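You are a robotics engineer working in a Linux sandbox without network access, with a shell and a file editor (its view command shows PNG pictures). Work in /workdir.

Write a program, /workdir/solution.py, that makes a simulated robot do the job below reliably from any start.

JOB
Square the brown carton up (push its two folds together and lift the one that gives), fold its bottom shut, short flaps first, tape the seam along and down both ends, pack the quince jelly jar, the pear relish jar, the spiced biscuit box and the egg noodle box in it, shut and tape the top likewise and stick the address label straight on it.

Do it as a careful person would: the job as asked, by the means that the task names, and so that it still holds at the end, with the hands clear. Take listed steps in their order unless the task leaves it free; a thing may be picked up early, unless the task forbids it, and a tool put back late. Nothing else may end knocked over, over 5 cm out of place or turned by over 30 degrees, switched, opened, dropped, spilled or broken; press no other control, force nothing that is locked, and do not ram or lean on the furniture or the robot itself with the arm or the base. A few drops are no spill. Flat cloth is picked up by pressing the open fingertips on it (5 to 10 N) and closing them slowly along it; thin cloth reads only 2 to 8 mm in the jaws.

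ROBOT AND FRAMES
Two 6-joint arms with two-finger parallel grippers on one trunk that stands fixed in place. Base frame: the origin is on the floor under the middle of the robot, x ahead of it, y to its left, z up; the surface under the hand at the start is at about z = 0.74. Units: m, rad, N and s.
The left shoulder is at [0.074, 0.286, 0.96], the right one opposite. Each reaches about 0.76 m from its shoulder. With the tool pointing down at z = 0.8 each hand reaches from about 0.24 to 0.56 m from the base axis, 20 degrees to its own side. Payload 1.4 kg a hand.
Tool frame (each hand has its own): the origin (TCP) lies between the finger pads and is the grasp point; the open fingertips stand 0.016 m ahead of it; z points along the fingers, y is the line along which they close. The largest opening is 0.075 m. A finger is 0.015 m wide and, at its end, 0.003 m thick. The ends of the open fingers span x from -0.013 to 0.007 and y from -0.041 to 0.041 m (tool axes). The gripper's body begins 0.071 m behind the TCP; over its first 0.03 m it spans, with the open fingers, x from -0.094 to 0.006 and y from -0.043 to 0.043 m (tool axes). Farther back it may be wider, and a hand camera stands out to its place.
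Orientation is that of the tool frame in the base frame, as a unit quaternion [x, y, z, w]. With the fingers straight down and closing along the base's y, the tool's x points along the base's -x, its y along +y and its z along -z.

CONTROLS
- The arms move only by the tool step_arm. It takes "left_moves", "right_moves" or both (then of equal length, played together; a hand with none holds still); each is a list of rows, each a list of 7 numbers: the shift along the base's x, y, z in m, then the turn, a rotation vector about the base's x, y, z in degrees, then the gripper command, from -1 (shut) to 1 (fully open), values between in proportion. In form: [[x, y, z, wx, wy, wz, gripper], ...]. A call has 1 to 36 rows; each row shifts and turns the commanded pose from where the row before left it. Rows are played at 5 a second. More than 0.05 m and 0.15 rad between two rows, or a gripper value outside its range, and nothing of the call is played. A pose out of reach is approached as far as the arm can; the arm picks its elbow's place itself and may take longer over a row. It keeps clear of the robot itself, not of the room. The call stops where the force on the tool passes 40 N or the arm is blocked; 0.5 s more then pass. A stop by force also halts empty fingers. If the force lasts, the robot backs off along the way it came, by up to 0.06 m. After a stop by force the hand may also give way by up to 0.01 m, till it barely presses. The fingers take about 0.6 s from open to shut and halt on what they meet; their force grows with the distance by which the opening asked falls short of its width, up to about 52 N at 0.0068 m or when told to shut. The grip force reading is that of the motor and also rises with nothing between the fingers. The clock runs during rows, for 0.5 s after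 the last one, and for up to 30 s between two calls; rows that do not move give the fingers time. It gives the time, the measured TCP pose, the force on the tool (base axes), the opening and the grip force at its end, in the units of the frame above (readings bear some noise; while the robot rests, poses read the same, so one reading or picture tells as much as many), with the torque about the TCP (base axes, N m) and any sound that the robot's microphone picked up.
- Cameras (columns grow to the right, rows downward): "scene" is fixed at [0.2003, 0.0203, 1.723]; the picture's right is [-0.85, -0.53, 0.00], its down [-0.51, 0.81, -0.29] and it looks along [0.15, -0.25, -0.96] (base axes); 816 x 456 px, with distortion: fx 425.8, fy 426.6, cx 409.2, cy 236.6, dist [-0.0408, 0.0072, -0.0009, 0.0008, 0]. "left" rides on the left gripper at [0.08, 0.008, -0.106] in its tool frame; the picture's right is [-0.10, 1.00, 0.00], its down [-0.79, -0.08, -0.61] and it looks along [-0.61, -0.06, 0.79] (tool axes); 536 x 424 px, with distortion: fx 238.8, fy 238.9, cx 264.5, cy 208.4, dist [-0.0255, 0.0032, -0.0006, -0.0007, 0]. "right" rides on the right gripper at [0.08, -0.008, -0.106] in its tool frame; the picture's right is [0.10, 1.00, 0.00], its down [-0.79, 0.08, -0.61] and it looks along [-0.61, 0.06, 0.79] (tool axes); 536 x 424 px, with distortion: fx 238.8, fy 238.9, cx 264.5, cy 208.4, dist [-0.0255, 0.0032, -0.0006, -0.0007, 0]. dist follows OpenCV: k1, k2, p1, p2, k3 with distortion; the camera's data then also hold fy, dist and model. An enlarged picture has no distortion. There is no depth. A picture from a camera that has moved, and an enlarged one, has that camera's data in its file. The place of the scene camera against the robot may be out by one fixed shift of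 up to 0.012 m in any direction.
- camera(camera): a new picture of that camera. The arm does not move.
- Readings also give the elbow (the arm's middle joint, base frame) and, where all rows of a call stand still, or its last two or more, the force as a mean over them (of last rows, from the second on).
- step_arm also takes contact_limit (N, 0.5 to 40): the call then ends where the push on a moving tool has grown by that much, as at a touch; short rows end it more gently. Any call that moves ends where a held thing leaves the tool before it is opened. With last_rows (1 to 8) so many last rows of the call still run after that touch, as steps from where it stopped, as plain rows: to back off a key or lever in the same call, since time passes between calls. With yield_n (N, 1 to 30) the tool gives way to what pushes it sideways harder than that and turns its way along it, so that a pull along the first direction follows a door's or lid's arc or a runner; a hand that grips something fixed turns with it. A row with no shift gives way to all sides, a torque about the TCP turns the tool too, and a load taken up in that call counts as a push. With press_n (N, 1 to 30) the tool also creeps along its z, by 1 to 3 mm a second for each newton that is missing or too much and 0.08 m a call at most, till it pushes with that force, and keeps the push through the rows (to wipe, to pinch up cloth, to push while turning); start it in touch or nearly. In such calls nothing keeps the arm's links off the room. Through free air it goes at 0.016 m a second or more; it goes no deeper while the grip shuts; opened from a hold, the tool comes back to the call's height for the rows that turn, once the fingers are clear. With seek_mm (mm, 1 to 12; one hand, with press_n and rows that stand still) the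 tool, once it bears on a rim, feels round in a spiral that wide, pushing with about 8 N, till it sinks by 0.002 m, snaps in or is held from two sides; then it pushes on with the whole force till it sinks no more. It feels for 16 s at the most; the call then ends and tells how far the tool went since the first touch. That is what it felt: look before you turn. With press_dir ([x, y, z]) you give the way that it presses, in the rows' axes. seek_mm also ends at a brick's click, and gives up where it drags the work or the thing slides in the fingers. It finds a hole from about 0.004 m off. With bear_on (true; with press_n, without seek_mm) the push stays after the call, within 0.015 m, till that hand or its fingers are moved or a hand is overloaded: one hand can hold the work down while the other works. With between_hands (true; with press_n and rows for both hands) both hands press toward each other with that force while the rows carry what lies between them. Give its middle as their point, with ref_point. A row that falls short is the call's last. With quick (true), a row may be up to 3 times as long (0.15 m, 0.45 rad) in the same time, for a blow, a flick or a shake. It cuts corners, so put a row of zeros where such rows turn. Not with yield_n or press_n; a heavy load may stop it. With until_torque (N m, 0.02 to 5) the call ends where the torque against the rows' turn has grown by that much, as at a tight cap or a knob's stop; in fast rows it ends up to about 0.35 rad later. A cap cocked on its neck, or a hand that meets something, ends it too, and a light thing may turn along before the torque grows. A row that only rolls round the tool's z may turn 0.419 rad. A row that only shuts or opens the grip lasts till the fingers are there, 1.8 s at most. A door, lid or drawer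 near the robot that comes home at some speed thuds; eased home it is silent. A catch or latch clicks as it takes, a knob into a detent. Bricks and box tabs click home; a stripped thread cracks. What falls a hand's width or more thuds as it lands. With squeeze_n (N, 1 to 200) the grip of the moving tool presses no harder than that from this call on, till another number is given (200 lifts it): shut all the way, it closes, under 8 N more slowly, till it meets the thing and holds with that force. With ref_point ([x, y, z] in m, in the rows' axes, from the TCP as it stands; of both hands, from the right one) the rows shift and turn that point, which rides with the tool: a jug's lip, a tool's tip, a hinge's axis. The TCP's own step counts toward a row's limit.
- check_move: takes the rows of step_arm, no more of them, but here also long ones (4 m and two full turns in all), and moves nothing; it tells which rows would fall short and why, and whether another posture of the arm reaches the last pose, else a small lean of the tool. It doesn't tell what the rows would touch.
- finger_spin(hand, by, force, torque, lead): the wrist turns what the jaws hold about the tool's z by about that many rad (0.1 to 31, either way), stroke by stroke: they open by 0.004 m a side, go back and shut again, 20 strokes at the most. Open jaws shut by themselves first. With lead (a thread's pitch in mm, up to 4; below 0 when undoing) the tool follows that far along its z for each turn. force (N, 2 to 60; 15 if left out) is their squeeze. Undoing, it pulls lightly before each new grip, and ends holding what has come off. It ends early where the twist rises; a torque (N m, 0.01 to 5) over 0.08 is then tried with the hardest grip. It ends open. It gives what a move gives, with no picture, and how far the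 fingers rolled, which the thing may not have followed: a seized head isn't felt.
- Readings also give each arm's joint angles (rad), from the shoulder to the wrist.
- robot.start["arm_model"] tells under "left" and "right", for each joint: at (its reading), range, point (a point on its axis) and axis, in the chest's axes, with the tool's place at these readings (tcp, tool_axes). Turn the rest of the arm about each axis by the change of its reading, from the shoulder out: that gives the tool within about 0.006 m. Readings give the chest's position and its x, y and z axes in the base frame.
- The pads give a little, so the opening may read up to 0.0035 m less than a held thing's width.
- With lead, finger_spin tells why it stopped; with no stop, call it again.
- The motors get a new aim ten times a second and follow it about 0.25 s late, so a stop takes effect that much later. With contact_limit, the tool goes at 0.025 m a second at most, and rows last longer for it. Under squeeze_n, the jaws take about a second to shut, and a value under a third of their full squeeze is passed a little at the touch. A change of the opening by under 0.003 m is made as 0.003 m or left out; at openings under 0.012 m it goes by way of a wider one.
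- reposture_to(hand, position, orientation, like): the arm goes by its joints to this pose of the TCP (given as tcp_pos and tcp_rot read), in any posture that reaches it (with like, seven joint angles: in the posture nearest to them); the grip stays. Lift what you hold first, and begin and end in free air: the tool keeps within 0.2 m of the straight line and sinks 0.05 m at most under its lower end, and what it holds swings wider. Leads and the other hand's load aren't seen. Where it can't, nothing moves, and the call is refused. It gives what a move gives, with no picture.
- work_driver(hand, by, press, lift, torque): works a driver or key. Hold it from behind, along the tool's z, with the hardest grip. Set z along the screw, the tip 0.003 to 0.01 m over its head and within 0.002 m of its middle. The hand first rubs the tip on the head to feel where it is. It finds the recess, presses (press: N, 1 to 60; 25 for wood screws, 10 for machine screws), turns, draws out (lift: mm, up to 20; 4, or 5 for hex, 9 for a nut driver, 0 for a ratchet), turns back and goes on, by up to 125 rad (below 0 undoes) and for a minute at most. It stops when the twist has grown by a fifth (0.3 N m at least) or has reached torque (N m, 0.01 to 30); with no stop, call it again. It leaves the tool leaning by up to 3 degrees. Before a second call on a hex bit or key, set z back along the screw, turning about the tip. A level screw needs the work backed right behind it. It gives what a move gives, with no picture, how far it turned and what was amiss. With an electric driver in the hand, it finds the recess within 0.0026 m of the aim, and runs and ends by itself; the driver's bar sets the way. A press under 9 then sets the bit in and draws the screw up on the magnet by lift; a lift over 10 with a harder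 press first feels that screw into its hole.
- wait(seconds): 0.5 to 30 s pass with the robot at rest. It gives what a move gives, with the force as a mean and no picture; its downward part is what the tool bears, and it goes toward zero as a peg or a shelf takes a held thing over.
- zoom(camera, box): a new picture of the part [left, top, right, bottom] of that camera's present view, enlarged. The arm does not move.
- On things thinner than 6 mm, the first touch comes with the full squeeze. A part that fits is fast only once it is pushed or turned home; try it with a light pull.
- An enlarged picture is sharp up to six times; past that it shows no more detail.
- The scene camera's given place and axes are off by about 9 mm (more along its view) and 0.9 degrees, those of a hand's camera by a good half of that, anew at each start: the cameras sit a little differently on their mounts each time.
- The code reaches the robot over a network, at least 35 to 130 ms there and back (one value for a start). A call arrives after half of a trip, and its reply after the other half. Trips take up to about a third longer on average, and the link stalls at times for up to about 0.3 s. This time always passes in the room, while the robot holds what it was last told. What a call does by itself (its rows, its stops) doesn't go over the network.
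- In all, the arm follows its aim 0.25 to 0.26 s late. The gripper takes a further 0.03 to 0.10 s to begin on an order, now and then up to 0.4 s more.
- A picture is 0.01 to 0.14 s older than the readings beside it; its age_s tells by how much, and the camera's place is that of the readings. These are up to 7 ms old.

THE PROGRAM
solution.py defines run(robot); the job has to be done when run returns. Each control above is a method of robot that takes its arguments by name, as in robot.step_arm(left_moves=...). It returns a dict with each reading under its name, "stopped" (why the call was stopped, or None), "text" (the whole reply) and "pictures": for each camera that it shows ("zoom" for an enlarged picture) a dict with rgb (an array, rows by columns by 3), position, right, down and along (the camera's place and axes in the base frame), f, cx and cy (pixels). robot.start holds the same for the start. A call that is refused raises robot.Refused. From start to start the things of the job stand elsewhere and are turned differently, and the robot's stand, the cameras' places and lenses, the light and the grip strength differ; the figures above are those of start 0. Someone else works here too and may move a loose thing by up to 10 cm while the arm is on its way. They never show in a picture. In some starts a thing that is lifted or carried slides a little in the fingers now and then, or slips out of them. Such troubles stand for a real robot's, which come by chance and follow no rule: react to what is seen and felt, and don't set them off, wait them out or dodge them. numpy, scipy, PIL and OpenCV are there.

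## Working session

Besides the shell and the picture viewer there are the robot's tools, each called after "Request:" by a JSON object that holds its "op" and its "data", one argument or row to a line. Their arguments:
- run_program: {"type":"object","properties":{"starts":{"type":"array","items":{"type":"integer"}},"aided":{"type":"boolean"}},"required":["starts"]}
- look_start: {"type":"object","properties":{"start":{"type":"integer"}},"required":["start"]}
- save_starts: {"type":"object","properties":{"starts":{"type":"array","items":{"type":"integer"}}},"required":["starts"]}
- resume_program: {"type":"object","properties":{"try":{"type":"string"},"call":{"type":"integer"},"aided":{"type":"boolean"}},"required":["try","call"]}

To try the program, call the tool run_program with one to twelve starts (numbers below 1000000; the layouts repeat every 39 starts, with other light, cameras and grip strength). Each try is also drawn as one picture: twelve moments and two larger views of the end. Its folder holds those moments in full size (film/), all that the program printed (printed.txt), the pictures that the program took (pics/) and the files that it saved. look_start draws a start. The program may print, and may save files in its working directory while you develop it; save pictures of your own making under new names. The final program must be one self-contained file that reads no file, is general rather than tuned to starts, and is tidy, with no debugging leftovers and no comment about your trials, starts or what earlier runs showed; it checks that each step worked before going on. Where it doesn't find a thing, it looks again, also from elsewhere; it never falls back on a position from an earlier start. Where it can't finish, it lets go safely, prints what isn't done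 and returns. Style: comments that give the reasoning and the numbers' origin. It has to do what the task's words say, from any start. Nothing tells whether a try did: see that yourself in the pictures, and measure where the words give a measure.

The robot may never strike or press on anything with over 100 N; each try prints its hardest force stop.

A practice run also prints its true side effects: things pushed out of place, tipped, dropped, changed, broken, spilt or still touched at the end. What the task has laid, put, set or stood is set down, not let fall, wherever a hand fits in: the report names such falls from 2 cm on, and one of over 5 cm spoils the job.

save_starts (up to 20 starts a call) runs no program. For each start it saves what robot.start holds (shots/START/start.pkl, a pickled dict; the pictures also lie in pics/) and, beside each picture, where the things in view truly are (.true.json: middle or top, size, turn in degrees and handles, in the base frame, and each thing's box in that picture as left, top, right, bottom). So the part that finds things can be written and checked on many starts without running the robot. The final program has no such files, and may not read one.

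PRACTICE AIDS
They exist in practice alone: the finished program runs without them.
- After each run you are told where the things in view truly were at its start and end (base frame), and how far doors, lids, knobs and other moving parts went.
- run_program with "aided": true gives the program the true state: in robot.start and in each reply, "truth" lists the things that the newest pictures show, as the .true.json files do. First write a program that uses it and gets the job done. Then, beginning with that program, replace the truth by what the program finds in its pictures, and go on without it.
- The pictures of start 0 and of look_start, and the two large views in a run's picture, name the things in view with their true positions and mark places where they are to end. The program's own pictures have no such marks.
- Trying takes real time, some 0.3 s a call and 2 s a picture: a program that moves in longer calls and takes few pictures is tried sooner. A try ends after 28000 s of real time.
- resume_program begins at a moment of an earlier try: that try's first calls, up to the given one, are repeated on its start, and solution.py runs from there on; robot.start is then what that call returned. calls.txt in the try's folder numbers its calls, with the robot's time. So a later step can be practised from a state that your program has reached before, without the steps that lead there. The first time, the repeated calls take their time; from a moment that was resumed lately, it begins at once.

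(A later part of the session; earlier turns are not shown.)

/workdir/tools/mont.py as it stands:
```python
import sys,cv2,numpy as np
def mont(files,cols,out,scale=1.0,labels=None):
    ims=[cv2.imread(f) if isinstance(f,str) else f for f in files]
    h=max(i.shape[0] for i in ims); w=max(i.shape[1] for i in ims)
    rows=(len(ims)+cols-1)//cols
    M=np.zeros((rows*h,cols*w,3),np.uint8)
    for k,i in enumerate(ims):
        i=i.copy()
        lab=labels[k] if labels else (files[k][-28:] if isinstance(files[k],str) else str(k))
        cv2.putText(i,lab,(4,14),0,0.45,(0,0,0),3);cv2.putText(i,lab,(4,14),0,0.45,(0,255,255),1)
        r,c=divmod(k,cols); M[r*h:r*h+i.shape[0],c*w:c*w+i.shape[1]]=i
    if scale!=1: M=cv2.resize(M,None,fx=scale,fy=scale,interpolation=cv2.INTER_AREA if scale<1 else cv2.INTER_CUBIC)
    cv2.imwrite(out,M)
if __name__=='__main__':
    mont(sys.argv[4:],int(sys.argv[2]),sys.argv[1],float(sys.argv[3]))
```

View /workdir/runs/044_start0/film.png

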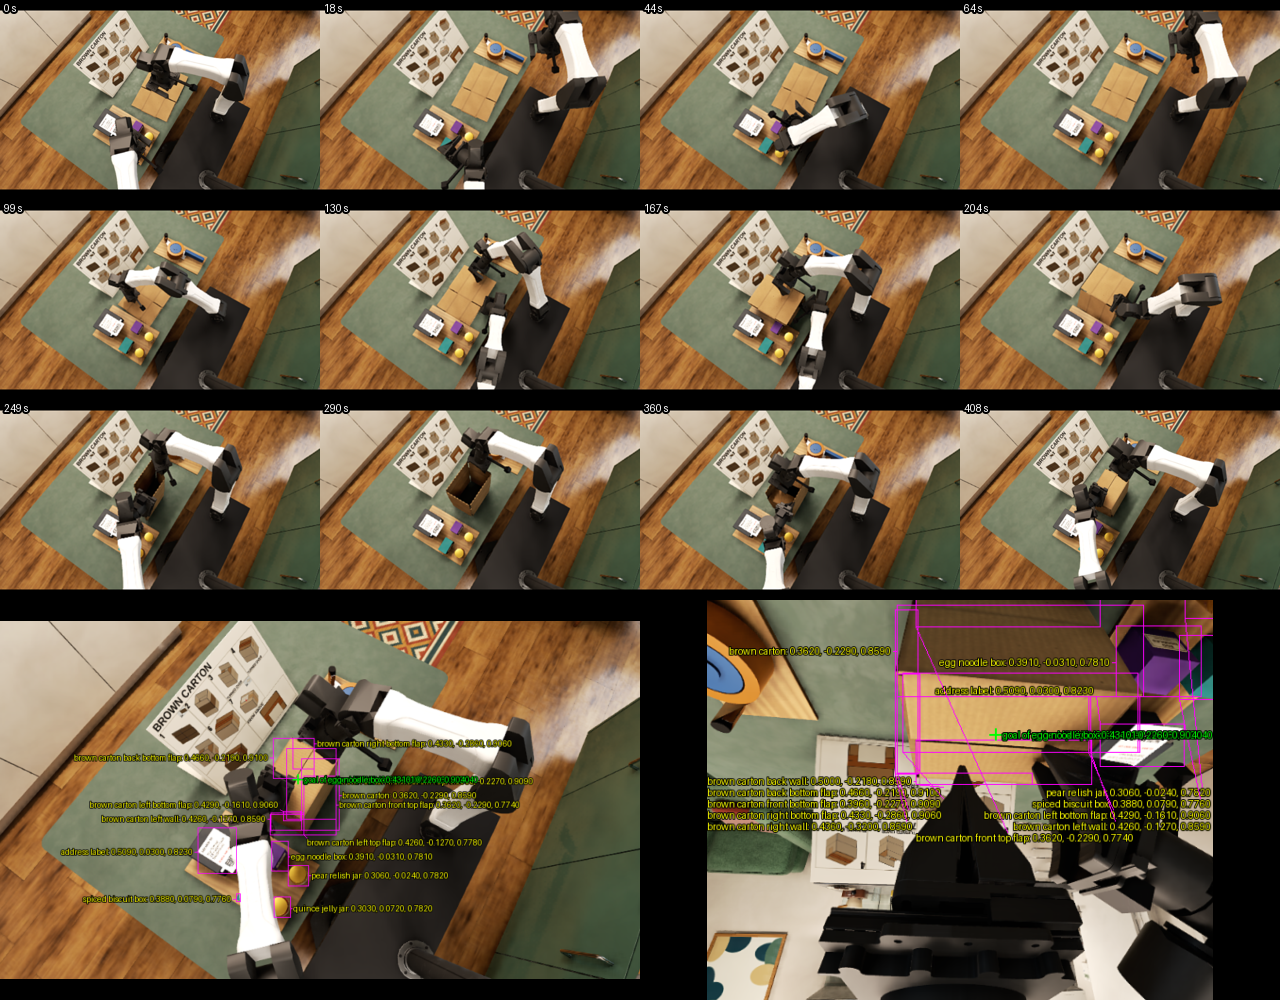

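```bash
cd /workdir && ls exp; cat exp/e25.py exp/e26.py; ls runs | tr '\n' ' '; cat runs/039_start28/printed.txt | cut -c1-220 | head -80
```

```text
car0.py
e1.py
e10.py
e11.py
e12.py
e13.py
e14.py
e15.py
e16.py
e17.py
e18.py
e19.py
e2.py
e20.py
e21.py
e22.py
e23.py
e24.py
e25.py
e26.py
e27.py
e3.py
e4.py
e5.py
e6.py
e7.py
e8.py
e9.py
flap0.py
flap1.py
gun0.py
p1.py
s1.py
tape0.py
turn0.py
def run(robot):
    rig,(S,gr)=begin(robot,'034_start28/ck_ready.pkl'); L,R=rig.arms; e=S.R[:,0]; news(rig)
    g=Roller(rig,S,gr,(0.1385,0,-0.04),125); xw=HL+TH+0.01; zt=0.002+0.007; y=0.005
    rig.move(L,L.target,force=-12*Z+1*e,rows=5); st(rig,'L12',L)
    g.go(((xw+0.008,y,-0.037),125,(0,0,0))); rig.settle(R)
    for f in (0.5,1,1.5,2,2.5,3,4,5,6):
        g.go(((xw,y,-0.037),125,(-f,0,0)),tag='wall %d'%f)
        if 'heard' in rig.reply['text']: break
    shot(rig,S@vec(0.1,0,0),0.1,'touch'); x=(S.inv()@(R.pose@g.at))[0]; f=min(f+0.5,6)
    for z,df in ((-0.028,0),(-0.02,0),(-0.012,0),(-0.012,1),(-0.012,2)):
        g.go(((xw,y,z),125,(-f-df,0,0)),tag='up')
        if 'heard' in rig.reply['text']: break
    x=(S.inv()@(R.pose@g.at))[0]; g.go(((x+0.003,y,-0.01),125,(0,0,0)),tag='unload'); rig.look(); tr(); S=g.S=tstand(0.17,S)
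    g.go(((xw+0.003,y,0.015),115,(0,0,0)),((0.085,y,0.022),60,(0,0,0)),tag='over'); rig.settle(R)
    for f in (0,0.7,1.4,2,3,4,5,6,7):
        g.go(((0.085,y,zt),60,(0,0,-f)),tag='top %d'%f)
        if 'heard' in rig.reply['text']: break
    g.go(((0.075,y,zt),60,(0,0,-8)),((0.045,y,zt),60,(0,0,-8)),tag='top')
    rig.move(L,L.target,force=-2*Z,rows=4); rig.move(L,L.target+0.015*Z,rows=3); rig.move(L,L.target+0.03*Z-0.12*e); travel(rig,L,PARKED,room(False)+carton_boxes(S))
    g.go(((-0.03,y,zt),50,(0,0,-8)),((-0.088,y,zt),20,(0,0,-6)),tag='top'); shot(rig,S.p,0.13,'top'); ck('top',rig,(S,gr))
    g.go(((-0.088,y,0.018),15,(0,0,0)),((-xw-0.006,y,0.018),-5,(0,0,0)),((-xw-0.006,y,-0.01),-10,(0,0,0)),tag='over'); rig.settle(R); shot(rig,S.p,0.13,'over')
    for x,z in ((0.002,-0.012),(-0.002,-0.02),(-0.006,-0.03),(-0.01,-0.04),(-0.014,-0.05)):
        g.go(((-xw-x,y,z),-10,(0,0,0)),tag='down'); rig.look(); tr()
    shot(rig,S.p,0.13,'down'); S=g.S=tstand(0.17,S); g.p=S.inv()@(R.target@g.at)
    g.go(((-xw-0.008,y,-0.05),0,(0,0,0)),tag='off')
    for th,x in ((10,0.012),(20,0.016),(30,0.02),(40,0.024),(50,0.03),(60,0.035)):
        g.go(((-xw-x,y,-0.05),th,(0,0,0)),tag='tilt')
        if 'snap' in rig.reply['text']: break
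    shot(rig,S.p,0.13,'tilt'); g.go(((-xw-0.05,y,0.06),50,(0,0,0)),((0.25,y,0.1),100,(0,0,0)),tag='away',step=0.02); shot(rig,S.p,0.13,'away')
    travel(rig,L,eye_pose(L,S@vec(-0.25,0,0.1),S@vec(-0.1,0,-0.03)),room(False)+carton_boxes(S),grip=0.075); keep(rig.look(L),'L')
def run(robot):
    rig,(S,gr)=begin(robot,'034_start28/ck_ready.pkl'); L,R=rig.arms; e=S.R[:,0]; news(rig)
    g=Roller(rig,S,gr,(0.1385,0,-0.04),125); xw=HL+TH+0.01; zt=0.007; y=0.005; O=(0,0,0)
    def trial(tag,way):
        for p,th in way:
            g.go(((p[0],y,p[1]),th,O),tag=tag)
            if heard(rig,'snap'): print('  CUT',tag,p,th); return True
    def stick(x0,x1,th=60):
        g.go(((x0,y,0.025),th,O),step=0.02); g.go(((x0,y,zt),th,O),((x0,y,zt),th,(0,0,-6)),((x1,y,zt),th,(0,0,-6)),tag='stick')
    g.go(((0.14,y,0.04),100,O),step=0.02); stick(0.068,0.045)
    c=trial('A',[((0.045,0.014),70),((0.015,0.014),100),((0.01,0.012),115),((0.01,0.012),125),((0.01,0.012),132),((0.01,0.013),139),((-0.005,0.013),139)]); shot(rig,S.p,0.13,'A')
    rig.move(L,L.target+0.015*Z,rows=3); rig.move(L,L.target+0.03*Z-0.12*e); travel(rig,L,PARKED,room(False)+carton_boxes(S)); rig.look(); tr('Loff')
    stick(0.03,0.02); trial('B',[((0.02,h),60) for h in (0.05,0.08,0.11,0.14,0.17)]+[((0.02+x,0.17),80) for x in (0.05,0.1,0.15,0.2,0.25)])
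    stick(0.0,-0.015); trial('C',[((-0.015,0.016),60),((0.015,0.016),60),((0.04,0.016),60),((0.04,0.016),40),((0.04,0.016),20),((0.07,0.016),20),((0.12,0.016),20),((0.13,-0.02),50)])
    g.go(((g.p[0],y,0.04),60,O),step=0.02)
    stick(-0.03,-0.068); trial('D',[((-0.068,0.014),70),((-0.13,0.012),90),((-0.135,0.008),105),((-0.135,0.004),115)]+[((-0.135,h),115) for h in (-0.003,-0.01,-0.017)]+[((-0.16,-0.017),115)]); shot(rig,S.p,0.13,'D')
    g.go(((g.p[0],y,0.05),100,O),((0.2,y,0.05),100,O),step=0.025,tag='back'); shot(rig,S.p,0.13,'back')
    G=Pose((0.4285,-0.5796,0.777),rot(Z,34.75)); gun_down(rig,G,gr,room(False)+carton_boxes(S)); S=tstand(0.17,S); ck('gundown',rig,(S,G))
    car=carton_boxes(S)
    def V(a,h,dx=0): return at_point(S.p+h*Z+dx*Y,rot(Z,a)@DOWN,vec(0,0,0.016))
    travel(rig,R,V(-20,0.03),room()+car,grip=WIDEST); rig.settle(R); rig.move(R,V(-20,0.003),step=0.008); rig.move(R,V(-20,0.003),force=-7*Z,rows=3); st(rig,'press',R)
    rig.move(R,V(25,0.003),force=-7*Z,step=0.02); st(rig,'roll45',R)
    rig.move(R,V(25,0.003),force=-14*Z,rows=3); rig.move(R,V(-20,0.003),force=-14*Z,step=0.02); st(rig,'rollback',R)
    rig.move(R,V(-20,0.003),force=-6*Z,rows=3); rig.move(R,V(-20,0.003,-0.04),force=-6*Z-2*Y,step=0.008); st(rig,'drag',R)
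    rig.move(R,V(-20,0.05,-0.04)); shot(rig,S.p,0.13,'end')
003_start3 004_start3 005_start7 006_start7 007_start7 008_start7 009_start7 010_start7 011_start7 012_start2 013_start3 014_start28 015_start28 016_start28 017_start28 018_start28 019_start28 020_start28 021_start28 022_start28 023_start28 024_start28 025_start28 026_start28 027_start28 028_start28 029_start28 030_start28 031_start28 032_start28 033_start28 034_start28 035_start28 036_start28 037_start28 038_start28 039_start28 040_start11 040_start15 040_start23 040_start45 040_start70 040_start86 041_start0 041_start12 041_start28 041_start33 041_start4 041_start6 042_start0 042_start11 042_start16 042_start31 043_start6 044_start0 044_start16 044_start31  [303] th=100 want=[0.14  0.005 0.04 ] roller=[0.1426 0.0127 0.0517] F=[-0.3 -0.4 -1.2] FL=[ 0.  -0.3 -8.1]
 [304] th=60 want=[0.068 0.005 0.025] roller=[0.0665 0.0061 0.0268] F=[ 0.4 -0.4 -0.6] FL=[-0.5 -0.4 -7.9]
   [305] SOUND heard: rip
stick [305] th=60 want=[0.045 0.005 0.007] roller=[0.0497 0.0034 0.0061] F=[ 0.  -0.3 -6.7] FL=[-0.5 -0.3 -7.8]
   [306] SOUND heard: rip
A [306] th=70 want=[0.045 0.005 0.014] roller=[0.0428 0.0111 0.0226] F=[ 0.  -2.3 -0. ] FL=[-0.5 -0.4 -7.8]
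A [307] th=100 want=[0.015 0.005 0.014] roller=[0.0109 0.0129 0.0287] F=[-0.1  0.3 -1.6] FL=[-0.5 -0.4 -7.8]
A [308] th=115 want=[0.01  0.005 0.012] roller=[0.0079 0.0117 0.0243] F=[-0.8  1.  -2. ] FL=[-0.5 -0.4 -7.8]
A [309] th=125 want=[0.01  0.005 0.012] roller=[0.0103 0.0094 0.0217] F=[-2.6  2.9 -3. ] FL=[-0.5 -0.4 -7.8]
A [310] th=132 want=[0.01  0.005 0.012] roller=[0.0098 0.0095 0.0211] F=[-2.8  2.4 -3. ] FL=[-0.5 -0.4 -7.8]
A [311] th=139 want=[0.01  0.005 0.013] roller=[0.0107 0.009  0.0227] F=[-2.7  2.  -2.3] FL=[-0.5 -0.4 -7.8]
A [312] th=139 want=[-0.005  0.005  0.013] roller=[-0.0028  0.0129  0.0291] F=[-4.3  3.2 -3.5] FL=[-0.5 -0.4 -7.8]
A [313] C=[0.3557, -0.1609, 0.859] yaw=-91.25 tilt=90 bbf=90 bw=87 fbf=90 lbf=90 ltf=0 lw=93 rbf=90 rw=93
Loff [317] C=[0.3567, -0.1599, 0.859] yaw=-91.25 tilt=90 bbf=85 bw=87 fbf=88 ftf=2 lbf=90 lw=93 rbf=90 rw=93
 [318] th=60 want=[0.03  0.005 0.025] roller=[0.0277 0.0056 0.0256] F=[ 0.5 -0.5 -0.1] FL=[-0.1  0.2 -0.3]
stick [319] th=60 want=[0.02  0.005 0.007] roller=[0.0214 0.0118 0.0193] F=[ 0.  -0.1 -9.1] FL=[-0.   0.2  0.1]
B [320] th=60 want=[0.02  0.005 0.05 ] roller=[0.0165 0.0072 0.053 ] F=[ 0.7  0.1 -1.7] FL=[-0.   0.2  0.1]
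B [321] th=60 want=[0.02  0.005 0.08 ] roller=[0.0172 0.0067 0.0826] F=[ 0.7  0.1 -1.8] FL=[-0.   0.2  0.1]
   [322] SOUND heard: snap
B [322] th=60 want=[0.02  0.005 0.11 ] roller=[0.0177 0.0071 0.1134] F=[ 0.6  0.1 -1.9] FL=[-0.   0.2  0.1]
  CUT B (0.02, 0.11) 60
 [323] th=60 want=[0.    0.005 0.025] roller=[-0.003   0.0069  0.0305] F=[ 0.7  0.9 -1.8] FL=[-0.   0.2  0.1]
stick [324] th=60 want=[-0.015  0.005  0.007] roller=[-0.0128  0.0109  0.0188] F=[-0.2 -0.8 -9. ] FL=[-0.   0.2  0.1]
C [325] th=60 want=[-0.015  0.005  0.016] roller=[-0.0131  0.0086  0.0217] F=[ 0.1 -0.6 -2.9] FL=[-0.   0.2  0.1]
C [326] th=60 want=[0.015 0.005 0.016] roller=[0.0107 0.0093 0.0242] F=[ 0.8  0.9 -2.7] FL=[-0.   0.2  0.1]
C [327] th=60 want=[0.04  0.005 0.016] roller=[0.0375 0.0094 0.0242] F=[ 0.5 -0.2 -1.8] FL=[-0.   0.2  0.1]
C [328] th=40 want=[0.04  0.005 0.016] roller=[0.0378 0.0083 0.0235] F=[ 1.6  0.6 -3. ] FL=[-0.   0.2  0.1]
C [329] th=20 want=[0.04  0.005 0.016] roller=[0.0407 0.0038 0.0228] F=[ 2.   1.1 -2.1] FL=[0.  0.3 0.3]
C [330] th=20 want=[0.07  0.005 0.016] roller=[0.0719 0.0052 0.024 ] F=[ 1.   0.3 -1.7] FL=[0.  0.3 0.3]
C [331] th=20 want=[0.12  0.005 0.016] roller=[0.119  0.0034 0.0188] F=[ 1.9  1.4 -1.2] FL=[0.  0.3 0.3]
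C [332] th=50 want=[ 0.13   0.005 -0.02 ] roller=[ 0.1269  0.0086 -0.0142] F=[ 1.5  1.2 -2.6] FL=[0.  0.3 0.3]
 [333] th=60 want=[0.13  0.005 0.04 ] roller=[0.1278 0.0093 0.0468] F=[ 0.5 -0.2 -1.5] FL=[0.  0.3 0.3]
 [334] th=60 want=[-0.03   0.005  0.025] roller=[-0.0337  0.0052  0.026 ] F=[ 1.   0.6 -1.8] FL=[0.  0.3 0.3]
stick [335] th=60 want=[-0.068  0.005  0.007] roller=[-0.0675  0.0081  0.0176] F=[ 0.4  0.8 -9.9] FL=[0.  0.3 0.3]
D [336] th=70 want=[-0.068  0.005  0.014] roller=[-0.0736  0.008   0.0217] F=[ 0.4  0.9 -3. ] FL=[-0.   0.3  0.2]
D [337] th=90 want=[-0.13   0.005  0.012] roller=[-0.1363  0.0089  0.0225] F=[-0.   0.4 -1.8] FL=[-0.   0.3  0.2]
D [338] th=105 want=[-0.135  0.005  0.008] roller=[-0.1394  0.0085  0.0183] F=[-0.7  1.  -2.2] FL=[-0.   0.3  0.2]
D [339] th=115 want=[-0.135  0.005  0.004] roller=[-0.1402  0.008   0.0166] F=[-1.   1.4 -1.9] FL=[-0.   0.2  0.2]
D [340] th=115 want=[-0.135  0.005 -0.003] roller=[-0.1414  0.0097  0.0104] F=[-0.3  0.5 -1.4] FL=[-0.   0.2  0.2]
D [341] th=115 want=[-0.135  0.005 -0.01 ] roller=[-0.1405  0.0086  0.0006] F=[ 0.1  0.1 -0.9] FL=[-0.   0.2  0.2]
D [342] th=115 want=[-0.135  0.005 -0.017] roller=[-0.1434  0.0124  0.0026] F=[-1.   1.4 -2.5] FL=[-0.   0.2  0.2]
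D [343] th=115 want=[-0.16   0.005 -0.017] roller=[-0.1695  0.0127  0.0034] F=[-1.7  1.7 -3.4] FL=[-0.1  0.2  0.2]
D [344] C=[0.3577, -0.1599, 0.859] yaw=-91.25 tilt=90 bbf=78 bw=87 fbf=78 lbf=89 ltf=0 lw=93 rbf=89 rw=93
back [345] th=100 want=[0.2   0.005 0.05 ] roller=[0.204  0.0078 0.054 ] F=[-0.4 -0.1 -1. ] FL=[-0.1  0.2  0.2]
back [346] C=[0.3577, -0.1599, 0.859] yaw=-91.25 tilt=90 bbf=78 bw=87 fbf=78 lbf=89 rbf=89 rw=93
gun at {'centre': [0.4315, -0.5827, 0.777], 'yaw': 34.75, 'tilt': 0, 'foot_top_z': [0.748, 0.806], 'handles': [[0.364, -0.6502, 0.777]]} [ 0.4285 -0.5796  0.777 ]
== ck gundown call 353 t=629.5
press r F=[-0.2  0.2 -8. ] err=[-1.  1.  6.] [360] C=[0.3577, -0.1599, 0.859] yaw=-91.25 tilt=90 bbf=80 bw=87 fbf=80 ftf=0 lbf=89 ltf=0 lw=93 rbf=89 rw=93
roll45 r F=[ 0.1 -0.2 -5.5] err=[-0. -0. -4.] [362] C=[0.3566, -0.1619, 0.859] yaw=-90.25 tilt=90 bbf=89 bw=87 fbf=89 ftf=1 lbf=90 ltf=0 lw=93 rbf=90 rw=93
rollback r F=[  0.5  -0.3 -11. ] err=[-8.  2. -5.] [365] C=[0.3659, -0.1521, 0.859] yaw=-100.25 tilt=90 bbf=81 bw=88 fbf=90 ftf=-2 lbf=90 ltf=0 lw=92 rbf=90 rw=92
drag r F=[ 0.3 -2.4 -3.5] err=[-4. -1. -4.] [368] C=[0.372, -0.1923, 0.859] yaw=-102.25 tilt=90 bbf=80 bw=88 fbf=90 ftf=-1 lbf=90 ltf=0 lw=92 rbf=90 rw=92
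end [370] C=[0.371, -0.1932, 0.859] yaw=-102.25 tilt=90 bbf=78 bw=88 fbf=78 ftf=-1 lbf=89 ltf=0 lw=92 rbf=89 rw=92
```

```bash
cd /workdir && cat src/e_sight.py; ls view | head -50
```

```text
# ---------------------------------------------------------------- seeing
# Every thing has a model of boxes and cans. It is first sought by its colour in a map of the
# table, and its edges are then fitted to those in the pictures of any or all of the cameras.

def tints(rgb):
    """ln(red / green), ln(blue / green) and ln(green); shade changes little but the last."""
    red, green, blue = np.moveaxis(np.log(rgb.astype(np.float32) + 8), -1, 0)
    return np.stack([red - green, blue - green, green], -1)


# Ranges of the three tints, wide enough for sun, shade and the cameras' colour casts.
PAINTS = {
    "table": ((-0.3, 0.07), (-0.45, -0.07), (3.2, 5.6)),
    "tan": ((0.09, 0.75), (-0.95, -0.2), (3.0, 9)),
    "jar": ((0.05, 9), (-9, -0.65), (0, 9)),
    "red": ((0.85, 9), (-9, 0.1), (0, 9)),
    "card": ((-0.02, 0.2), (-0.28, 0.1), (4.4, 9)),
    "lid": ((-0.04, 0.6), (-9, 0.04), (3.5, 9)),
    "teal": ((-9, -0.35), (-0.55, 0.2), (2.4, 9)),
    "purple": ((0.2, 9), (0.3, 9), (0, 9)),
    "blue": ((-1.2, -0.02), (0.08, 9), (2.9, 9)),
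    "orange": ((0.04, 1.2), (-9, -0.12), (3.0, 9)),
    "white": ((-0.08, 0.16), (-0.18, 0.15), (5.0, 9)),
    "black": ((-0.2, 0.3), (-0.3, 0.3), (0, 4.65)),
}


def painted(colours, paint):
    """How surely (0 to 1) tints are of a paint."""
    if paint == "not table":
        return 1 - painted(colours, "table")
    low, high = np.array(PAINTS[paint], np.float32).T
    inside = np.minimum(colours - low, high - colours) / np.float32([0.05, 0.08, 0.3])
    return np.clip(0.5 + inside, 0, 1).prod(-1)


def colours_at(view, pixels):
    return tints(cv2.remap(view.rgb, pixels.astype(np.float32), None, cv2.INTER_LINEAR, borderMode=cv2.BORDER_REPLICATE))


def visible(view, points, others=()):
    """Which points are in the picture and hidden neither by an arm nor by the shapes others."""
    pixels = view.project(points)
    shown = ((pixels > 2) & (pixels < np.subtract(view.size, 3))).all(1)
    away = points[shown] - view.pose.p
    depth = np.linalg.norm(away, axis=1)
    rays = away / depth[:, None]
    to_balls = view.blockers[:, :3] - view.pose.p
    along = rays @ to_balls.T
    free = ~((along > 0) & (along < depth[:, None])
             & ((to_balls ** 2).sum(1) - along ** 2 < view.blockers[:, 3] ** 2)).any(1)
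    for shape in others:
        free &= shape.cast(view.pose.p, rays)[0] > depth - 0.006
    shown[shown] = free & (rays @ view.pose.R[:, 2] > 0.3)
    return shown


CELL = 0.005
MAP = np.stack(np.meshgrid(np.arange(0.1, 0.95, CELL), np.arange(-0.95, 0.55, CELL), indexing="ij"), -1)


def colour_map(views, paints, height):
    """For each cell of the map, at a height, the share of the views that show one of the paints."""
    points = np.dstack([MAP, np.full(MAP.shape[:2], height)])
    total, count = np.zeros(MAP.shape[:2]), np.full(MAP.shape[:2], 0.3)
    for view in views:
        shown = visible(view, points[::2, ::2].reshape(-1, 3)).reshape(points[::2, ::2].shape[:2])
        shown = np.kron(shown, np.ones((2, 2)))[:len(MAP), :MAP.shape[1]] * (1 if view.arm else 2)
        colours = colours_at(view, view.project(points))
        total += shown * np.max([painted(colours, paint) for paint in paints], 0)
        count += shown
    return (total / count).astype(np.float32)


def patches(shares, size, yaws, near=None, reach=9, count=4):
    """The (x, y, yaw) at which a rectangle best covers a patch of a map and nothing around it."""
    cells = np.arange(-int(norm(size) / 2 / CELL) - 5, int(norm(size) / 2 / CELL) + 6) * CELL
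    grid = np.stack(np.meshgrid(cells, cells, indexing="ij"), -1)
    scores = []
    for yaw in yaws:
        beyond = (np.abs(grid @ rot(Z, yaw)[:2, :2]) - np.divide(size, 2)).max(-1)
        inside, ring = beyond < 0, (beyond > 0.004) & (beyond < 0.022)
        scores.append(cv2.filter2D(shares, -1, inside / inside.sum() - 0.7 * ring / ring.sum()))
    scores, found = np.array(scores), []
    if near is not None:
        scores[:, np.linalg.norm(MAP - near[:2], axis=-1) > reach] = -9
    for _ in range(count):
        k, i, j = np.unravel_index(scores.argmax(), scores.shape)
        if scores[k, i, j] > 0.15:
            found.append(vec(*MAP[i, j], yaws[k]))
        scores[:, np.linalg.norm(MAP - MAP[i, j], axis=-1) < min(0.04, 0.8 * min(size))] = -9
    return found


def border(shares, width, nearest, farthest):
    """The (x, y, yaw) of the line, about along y, behind which the shares rise the most, and by how much."""
    grid = np.stack(np.meshgrid(np.arange(-0.08, 0.081, CELL), np.arange(-width / 2, width / 2, CELL), indexing="ij"), -1)
    found = []
    for yaw in np.arange(-6, 6.1, 0.5):
        behind = grid @ vec(cos(yaw), sin(yaw))
        kernel = np.clip(behind / CELL, -1, 1) * (np.abs(behind) < 0.02)
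        rise = cv2.filter2D(shares, -1, 2 * kernel / np.abs(kernel).sum(), borderType=cv2.BORDER_CONSTANT)
        rise[(MAP[..., 0] < nearest) | (MAP[..., 0] > farthest)] = 0
        found.append(((*MAP.reshape(-1, 2)[rise.argmax()], yaw), rise.max()))
    return max(found, key=lambda f: f[1])


class Outline:
    """The edges of a model that one view can show, and the picture's edges across each of them."""

    STEP = 0.0005

    def __init__(self, view, shapes, others, spacing):
        self.view, eye = view, view.pose.p
        edges = [shape.edges(eye, spacing) for shape in shapes]
        self.shares = [shares for shares, _ in edges]
        points, along = self.place(shapes), np.vstack([along for _, along in edges])
        depth = np.linalg.norm(points - eye, axis=1)
        side = np.cross((points - eye) / depth[:, None], along)
        length = np.linalg.norm(side, axis=1)
        side /= length[:, None] + 1e-9
        # A ray on either side of an edge tells if it is an outline, a crease, or hidden.
        hits = []
        for sign in (-1, 1):
            rays = (points + 0.0005 * sign * side - eye) / depth[:, None]
            depths, normals = map(np.array, zip(*(shape.cast(eye, rays) for shape in shapes)))
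            first, each = depths.argmin(0), np.arange(len(rays))
            hits.append((depths[first, each] - depth, normals[first, each], first))
        (gap_a, normal_a, part_a), (gap_b, normal_b, part_b) = hits
        paints = np.array([shape.paint or "" for shape in shapes])
        smooth = ((np.maximum(gap_a, gap_b) < 0.007) & ((normal_a * normal_b).sum(1) > 0.9)
                  & (paints[part_a] == paints[part_b]))
        paints = paints[np.where(gap_a < gap_b, part_a, part_b)]
        self.kept = ((np.abs(np.minimum(gap_a, gap_b)) < 0.007) & ~smooth & (length > 0.25) & (paints != "")
                     & visible(view, points, others))
        rim = np.maximum(gap_a, gap_b) > 1
        self.side = (side * np.where(gap_a < gap_b, 1, -1)[:, None])[self.kept]
        self.points, self.along, self.paints, self.rim = (a[self.kept] for a in (points, along, paints, rim))
        self.weights = np.where(rim, 1, 0.5)[self.kept] * length[self.kept]
        self.pixel = float(np.median(depth)) / view.f

    def place(self, shapes):
        return np.vstack([shape.pose @ (shares * shape.half) for shape, shares in zip(shapes, self.shares)])

    def profiles(self, reach, blur):
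        """For each point, how well an edge of the picture fits at each offset across the outline."""
        view, count = self.view, round(reach / self.STEP)
        pixels = view.project(self.points)
        across = (view.project(self.points + self.STEP * self.side) - pixels)[:, None] * np.arange(-count, count + 1)[:, None]
        colours = np.mean([colours_at(view, view.project(self.points + slide * self.along)[:, None] + across)
                           for slide in (-0.002, -0.0007, 0.0007, 0.002)], 0)
        half = max(1, round(self.pixel / self.STEP))
        change = np.roll(colours, half, 1) - np.roll(colours, -half, 1)
        strength = cv2.blur((change ** 2 * np.float32([3, 3, 1])).sum(-1), (half | 1, 1))
        peaks = (strength >= np.roll(strength, 1, 1)) & (strength > np.roll(strength, -1, 1))
        peaks[:, :half + 1] = peaks[:, -half - 1:] = False
        own = np.zeros(strength.shape, np.float32)
        for paint in set(self.paints):
            own[self.paints == paint] = painted(colours[self.paints == paint], paint)
        inner, outer = np.roll(own, 2 * half + 1, 1), np.roll(own, -2 * half - 1, 1)
        fitting = peaks * strength / (strength + 0.02) * (0.15 + 0.85 * inner) * (1 - 0.35 * outer * self.rim[:, None])
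        width = math.hypot(blur, 0.6 * self.pixel) / self.STEP
        bell = np.exp(-0.5 * (np.arange(-int(3 * width), int(3 * width) + 1) / width) ** 2)
        spread = fitting * 0
        for offset, height in enumerate(bell, -int(3 * width)):
            spread = np.maximum(spread, height * np.roll(fitting, offset, 1))
        return spread


class Fit:
    """The values at which model(values), a list of shapes, best fits the views' edges.

    spread is how far each value may be from the guess. quality is the share of the model's
    visible edges that were found, and doubt how far each value could still be out."""

    def __init__(self, model, guess, spread, views, others=(), spacing=0.008):
        guess, spread = np.array(guess, float), np.array(spread, float)
        self.values, self.quality, self.doubt = guess, 0.0, spread
        chance = np.random.default_rng(0)
        for share, blur in ((1, 0.003), (0.35, 0.0016), (0.12, 0.0009)):
            shapes = model(self.values)
            self.outlines = [o for o in (Outline(view, shapes, others, spacing) for view in views) if len(o.points) > 5]
            if not self.outlines:
                return
            nudged = [model(self.values + 0.01 * step) for step in np.diag(spread)]
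            slopes = np.vstack([np.transpose([((o.place(n)[o.kept] - o.points) * o.side).sum(1) / 0.01 for n in nudged])
                                for o in self.outlines])
            reach = min(0.07, 0.007 + 2.2 * share * np.linalg.norm(slopes, axis=1).max())
            profiles = np.vstack([o.profiles(reach, blur) for o in self.outlines])
            weights = np.concatenate([o.weights / math.sqrt(1 + o.pixel / 0.001) for o in self.outlines])
            length, weights = weights.sum() * spacing, weights / weights.sum()
            rows, so_far = np.arange(len(profiles)), (self.values - guess) / spread

            def found(steps):
                columns = np.rint(steps @ slopes.T / Outline.STEP).astype(int) + profiles.shape[1] // 2
                return profiles[rows, np.clip(columns, 0, profiles.shape[1] - 1)]

            # Random search, narrowing on the best few; a slight pull keeps unseen values at the guess.
            steps = chance.normal(size=(int(2500 * share), len(guess))) * share
            steps[0] = 0
            for scale in share * 0.6 * 0.68 ** np.arange(9):
                scores = found(steps) @ weights - 0.003 * ((steps + so_far) ** 2).sum(1)
                best = steps[np.argsort(-scores)[:12]]
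                jitter = chance.normal(size=(30, 12, len(guess))) * (chance.random((30, 12, len(guess))) < 0.55)
                steps = np.vstack([best, *(best + scale * jitter)])
            self.values = self.values + best[0] * spread
        support = found(best[:1])[0] * weights
        self.quality = float(support.sum())
        # Each 3 cm of edge that was found counts as one measurement good to 1.5 mm.
        knowledge = (slopes.T * support) @ slopes * length / 0.03 / 0.0015 ** 2
        self.doubt = spread * np.sqrt(np.diag(np.linalg.inv(knowledge + np.eye(len(guess)))))
a.jpg
a.png
b.jpg
full.pkl
m.png
```

```bash
cd /workdir && ls runs/039_start28/ | head -40; ls runs/038_start28/ | head -40; ls runs/044_start0 | head -60 | tr '\n' ' '; cat src/c_calib.py | sed -n 1,60p
```

```text
calls.txt
ck_gundown.pkl
film
film.png
k313_A.jpg
k344_D.jpg
k346_back.jpg
k370_end.jpg
log.pkl
pics
printed.txt
solution.py
calls.txt
ck_top.pkl
film
film.png
k316_touch.jpg
k338_top.jpg
k343_over.jpg
k354_down.jpg
k362_tilt.jpg
k364_away.jpg
k366_L.jpg
log.pkl
pics
printed.txt
solution.py
calls.txt ck_0036_63.6_survey.pkl ck_0056_104.0_slide.pkl ck_0103_195.0_open.pkl ck_0118_224.2_stand.pkl ck_0158_291.9_square.pkl ck_0181_322.9_pre.pkl ck_0196_345.7_shorts.pkl ck_0244_408.2_longs.pkl film film.png k0039_fit.jpg k0046_fit.jpg k0049_fit.jpg k0056_fit.jpg k0062_fit.jpg k0073_pushed.jpg k0081_fit.jpg k0087_fit.jpg k0093_pushed.jpg k0101_fit.jpg k0106_fit.jpg k0111_pinch.jpg k0114_stood.jpg k0118_fit.jpg k0121_fit.jpg k0128_pinch.jpg k0131_fit.jpg k0135_fit.jpg k0142_pinch.jpg k0146_over.jpg k0154_fit.jpg k0160_prefold.jpg k0165_fit.jpg k0168_fit.jpg k0174_pinch.jpg k0176_prefold.jpg k0181_fit.jpg k0186_fit.jpg k0188_shorts.jpg k0196_fit.jpg k0200_fit.jpg k0207_pinch.jpg k0209_folded.jpg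 k0218_fit.jpg k0222_fit.jpg k0228_pinch.jpg k0230_folded.jpg k0236_fit.jpg k0240_held.jpg k0244_fit.jpg log.txt pics printed.txt solution.py 

# ---------------------------------------------------------------- calibration
# The joints' zeros are out by a few degrees, which puts a hand some 2 cm off. Pictures of the
# table from a few postures of each arm pin them down, and the three cameras' mounts as well.

# Outline of the open gripper in its own camera's picture, with a margin.
OWN_GRIPPER = np.array([[200, 155], [45, 285], [40, 350], [100, 424], [450, 424], [495, 335], [455, 265],
                        [340, 150], [305, 175], [305, 295], [225, 295], [235, 175]])


def features(view):
    """Lines of sight, RootSIFT descriptors and colours of a picture's features."""
    grey = cv2.cvtColor(view.rgb, cv2.COLOR_RGB2GRAY)
    grey = (255 * (grey / 255) ** 0.7).astype(np.uint8)  # lifts the faint pattern of the table
    mask = np.full(grey.shape, 255, np.uint8)
    if view.arm:
        cv2.fillPoly(mask, [OWN_GRIPPER], 0)
    sift = cv2.SIFT_create(2500, contrastThreshold=0.01, enable_precise_upscale=True)
    keys, words = sift.detectAndCompute(grey, mask)
    pixels = np.array([k.pt for k in keys])
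    column, row = pixels.astype(int).T
    return view.sight(pixels), np.sqrt(words / words.sum(1, keepdims=True)), cv2.blur(view.rgb, (5, 5))[row, column]


def pair_up(words_a, words_b):
    """Indices of features that are each other's clearly best match."""
    alike = words_a @ words_b.T
    best = alike.argmax(1)
    second, first = np.sqrt(np.maximum(2 - 2 * np.partition(alike, -2, axis=1)[:, -2:], 0)).T
    good = (first < 0.8 * second) & (alike.argmax(0)[best] == np.arange(len(best)))
    return np.nonzero(good)[0], best[good]


class Survey:
    """Bundle adjustment of the views.

    Unknowns: for each arm 6 joint offsets and the shift and turn of its camera (12 each), the
    shift and turn of the scene camera (6), and 6 small joint errors for each view."""

    def __init__(self, views):
        self.views = views
        self.given = [view.pose for view in views]
        self.x = np.zeros(30 + 6 * len(views))
        # Spreads: from the stated errors of joints and mounts, and the joints' play.
        arm = [0.04] * 6 + [0.003] * 3 + [0.005] * 3
        self.spread = np.array(arm * 2 + [0.008] * 3 + [0.012] * 3 + [0.002] * 6 * len(views))
        self.sights, words, self.colours = zip(*map(features, views))
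        pairs = [(i, j, *pair_up(words[i], words[j])) for i in range(len(views)) for j in range(i)]
        self.matches = np.array([(i, a, j, b) for i, j, As, Bs in pairs if len(As) >= 10 for a, b in zip(As, Bs)])

    def cameras(self, x):
        """Camera places, axes, and the derivatives of their shifts and turns by x."""
        places, frames, slopes = [], [], np.zeros((len(self.views), 6, len(x)))
        for k, view in enumerate(self.views):
            if view.arm:
                at, own = 6 + 6 * view.arm.side, 30 + 6 * k
                points, spins, tool = chain(view.arm.side, view.q + x[at:at + 6] + x[own:own + 6])
                pose = tool @ self.shifted(view.arm.mount, x[at + 6:at + 12])
                joints = np.hstack([np.cross(spins, pose.p - points), spins]).T
```

```bash
cd /workdir && python3 tools/mont.py view/m.png 3 0.8 runs/039_start28/k313_A.jpg runs/039_start28/k344_D.jpg runs/039_start28/k346_back.jpg runs/038_start28/k338_top.jpg runs/038_start28/k364_away.jpg runs/038_start28/k366_L.jpg; python3 -c "
from PIL import Image; print(Image.open('view/m.png').size)"
```

```text
(1958, 725)
```

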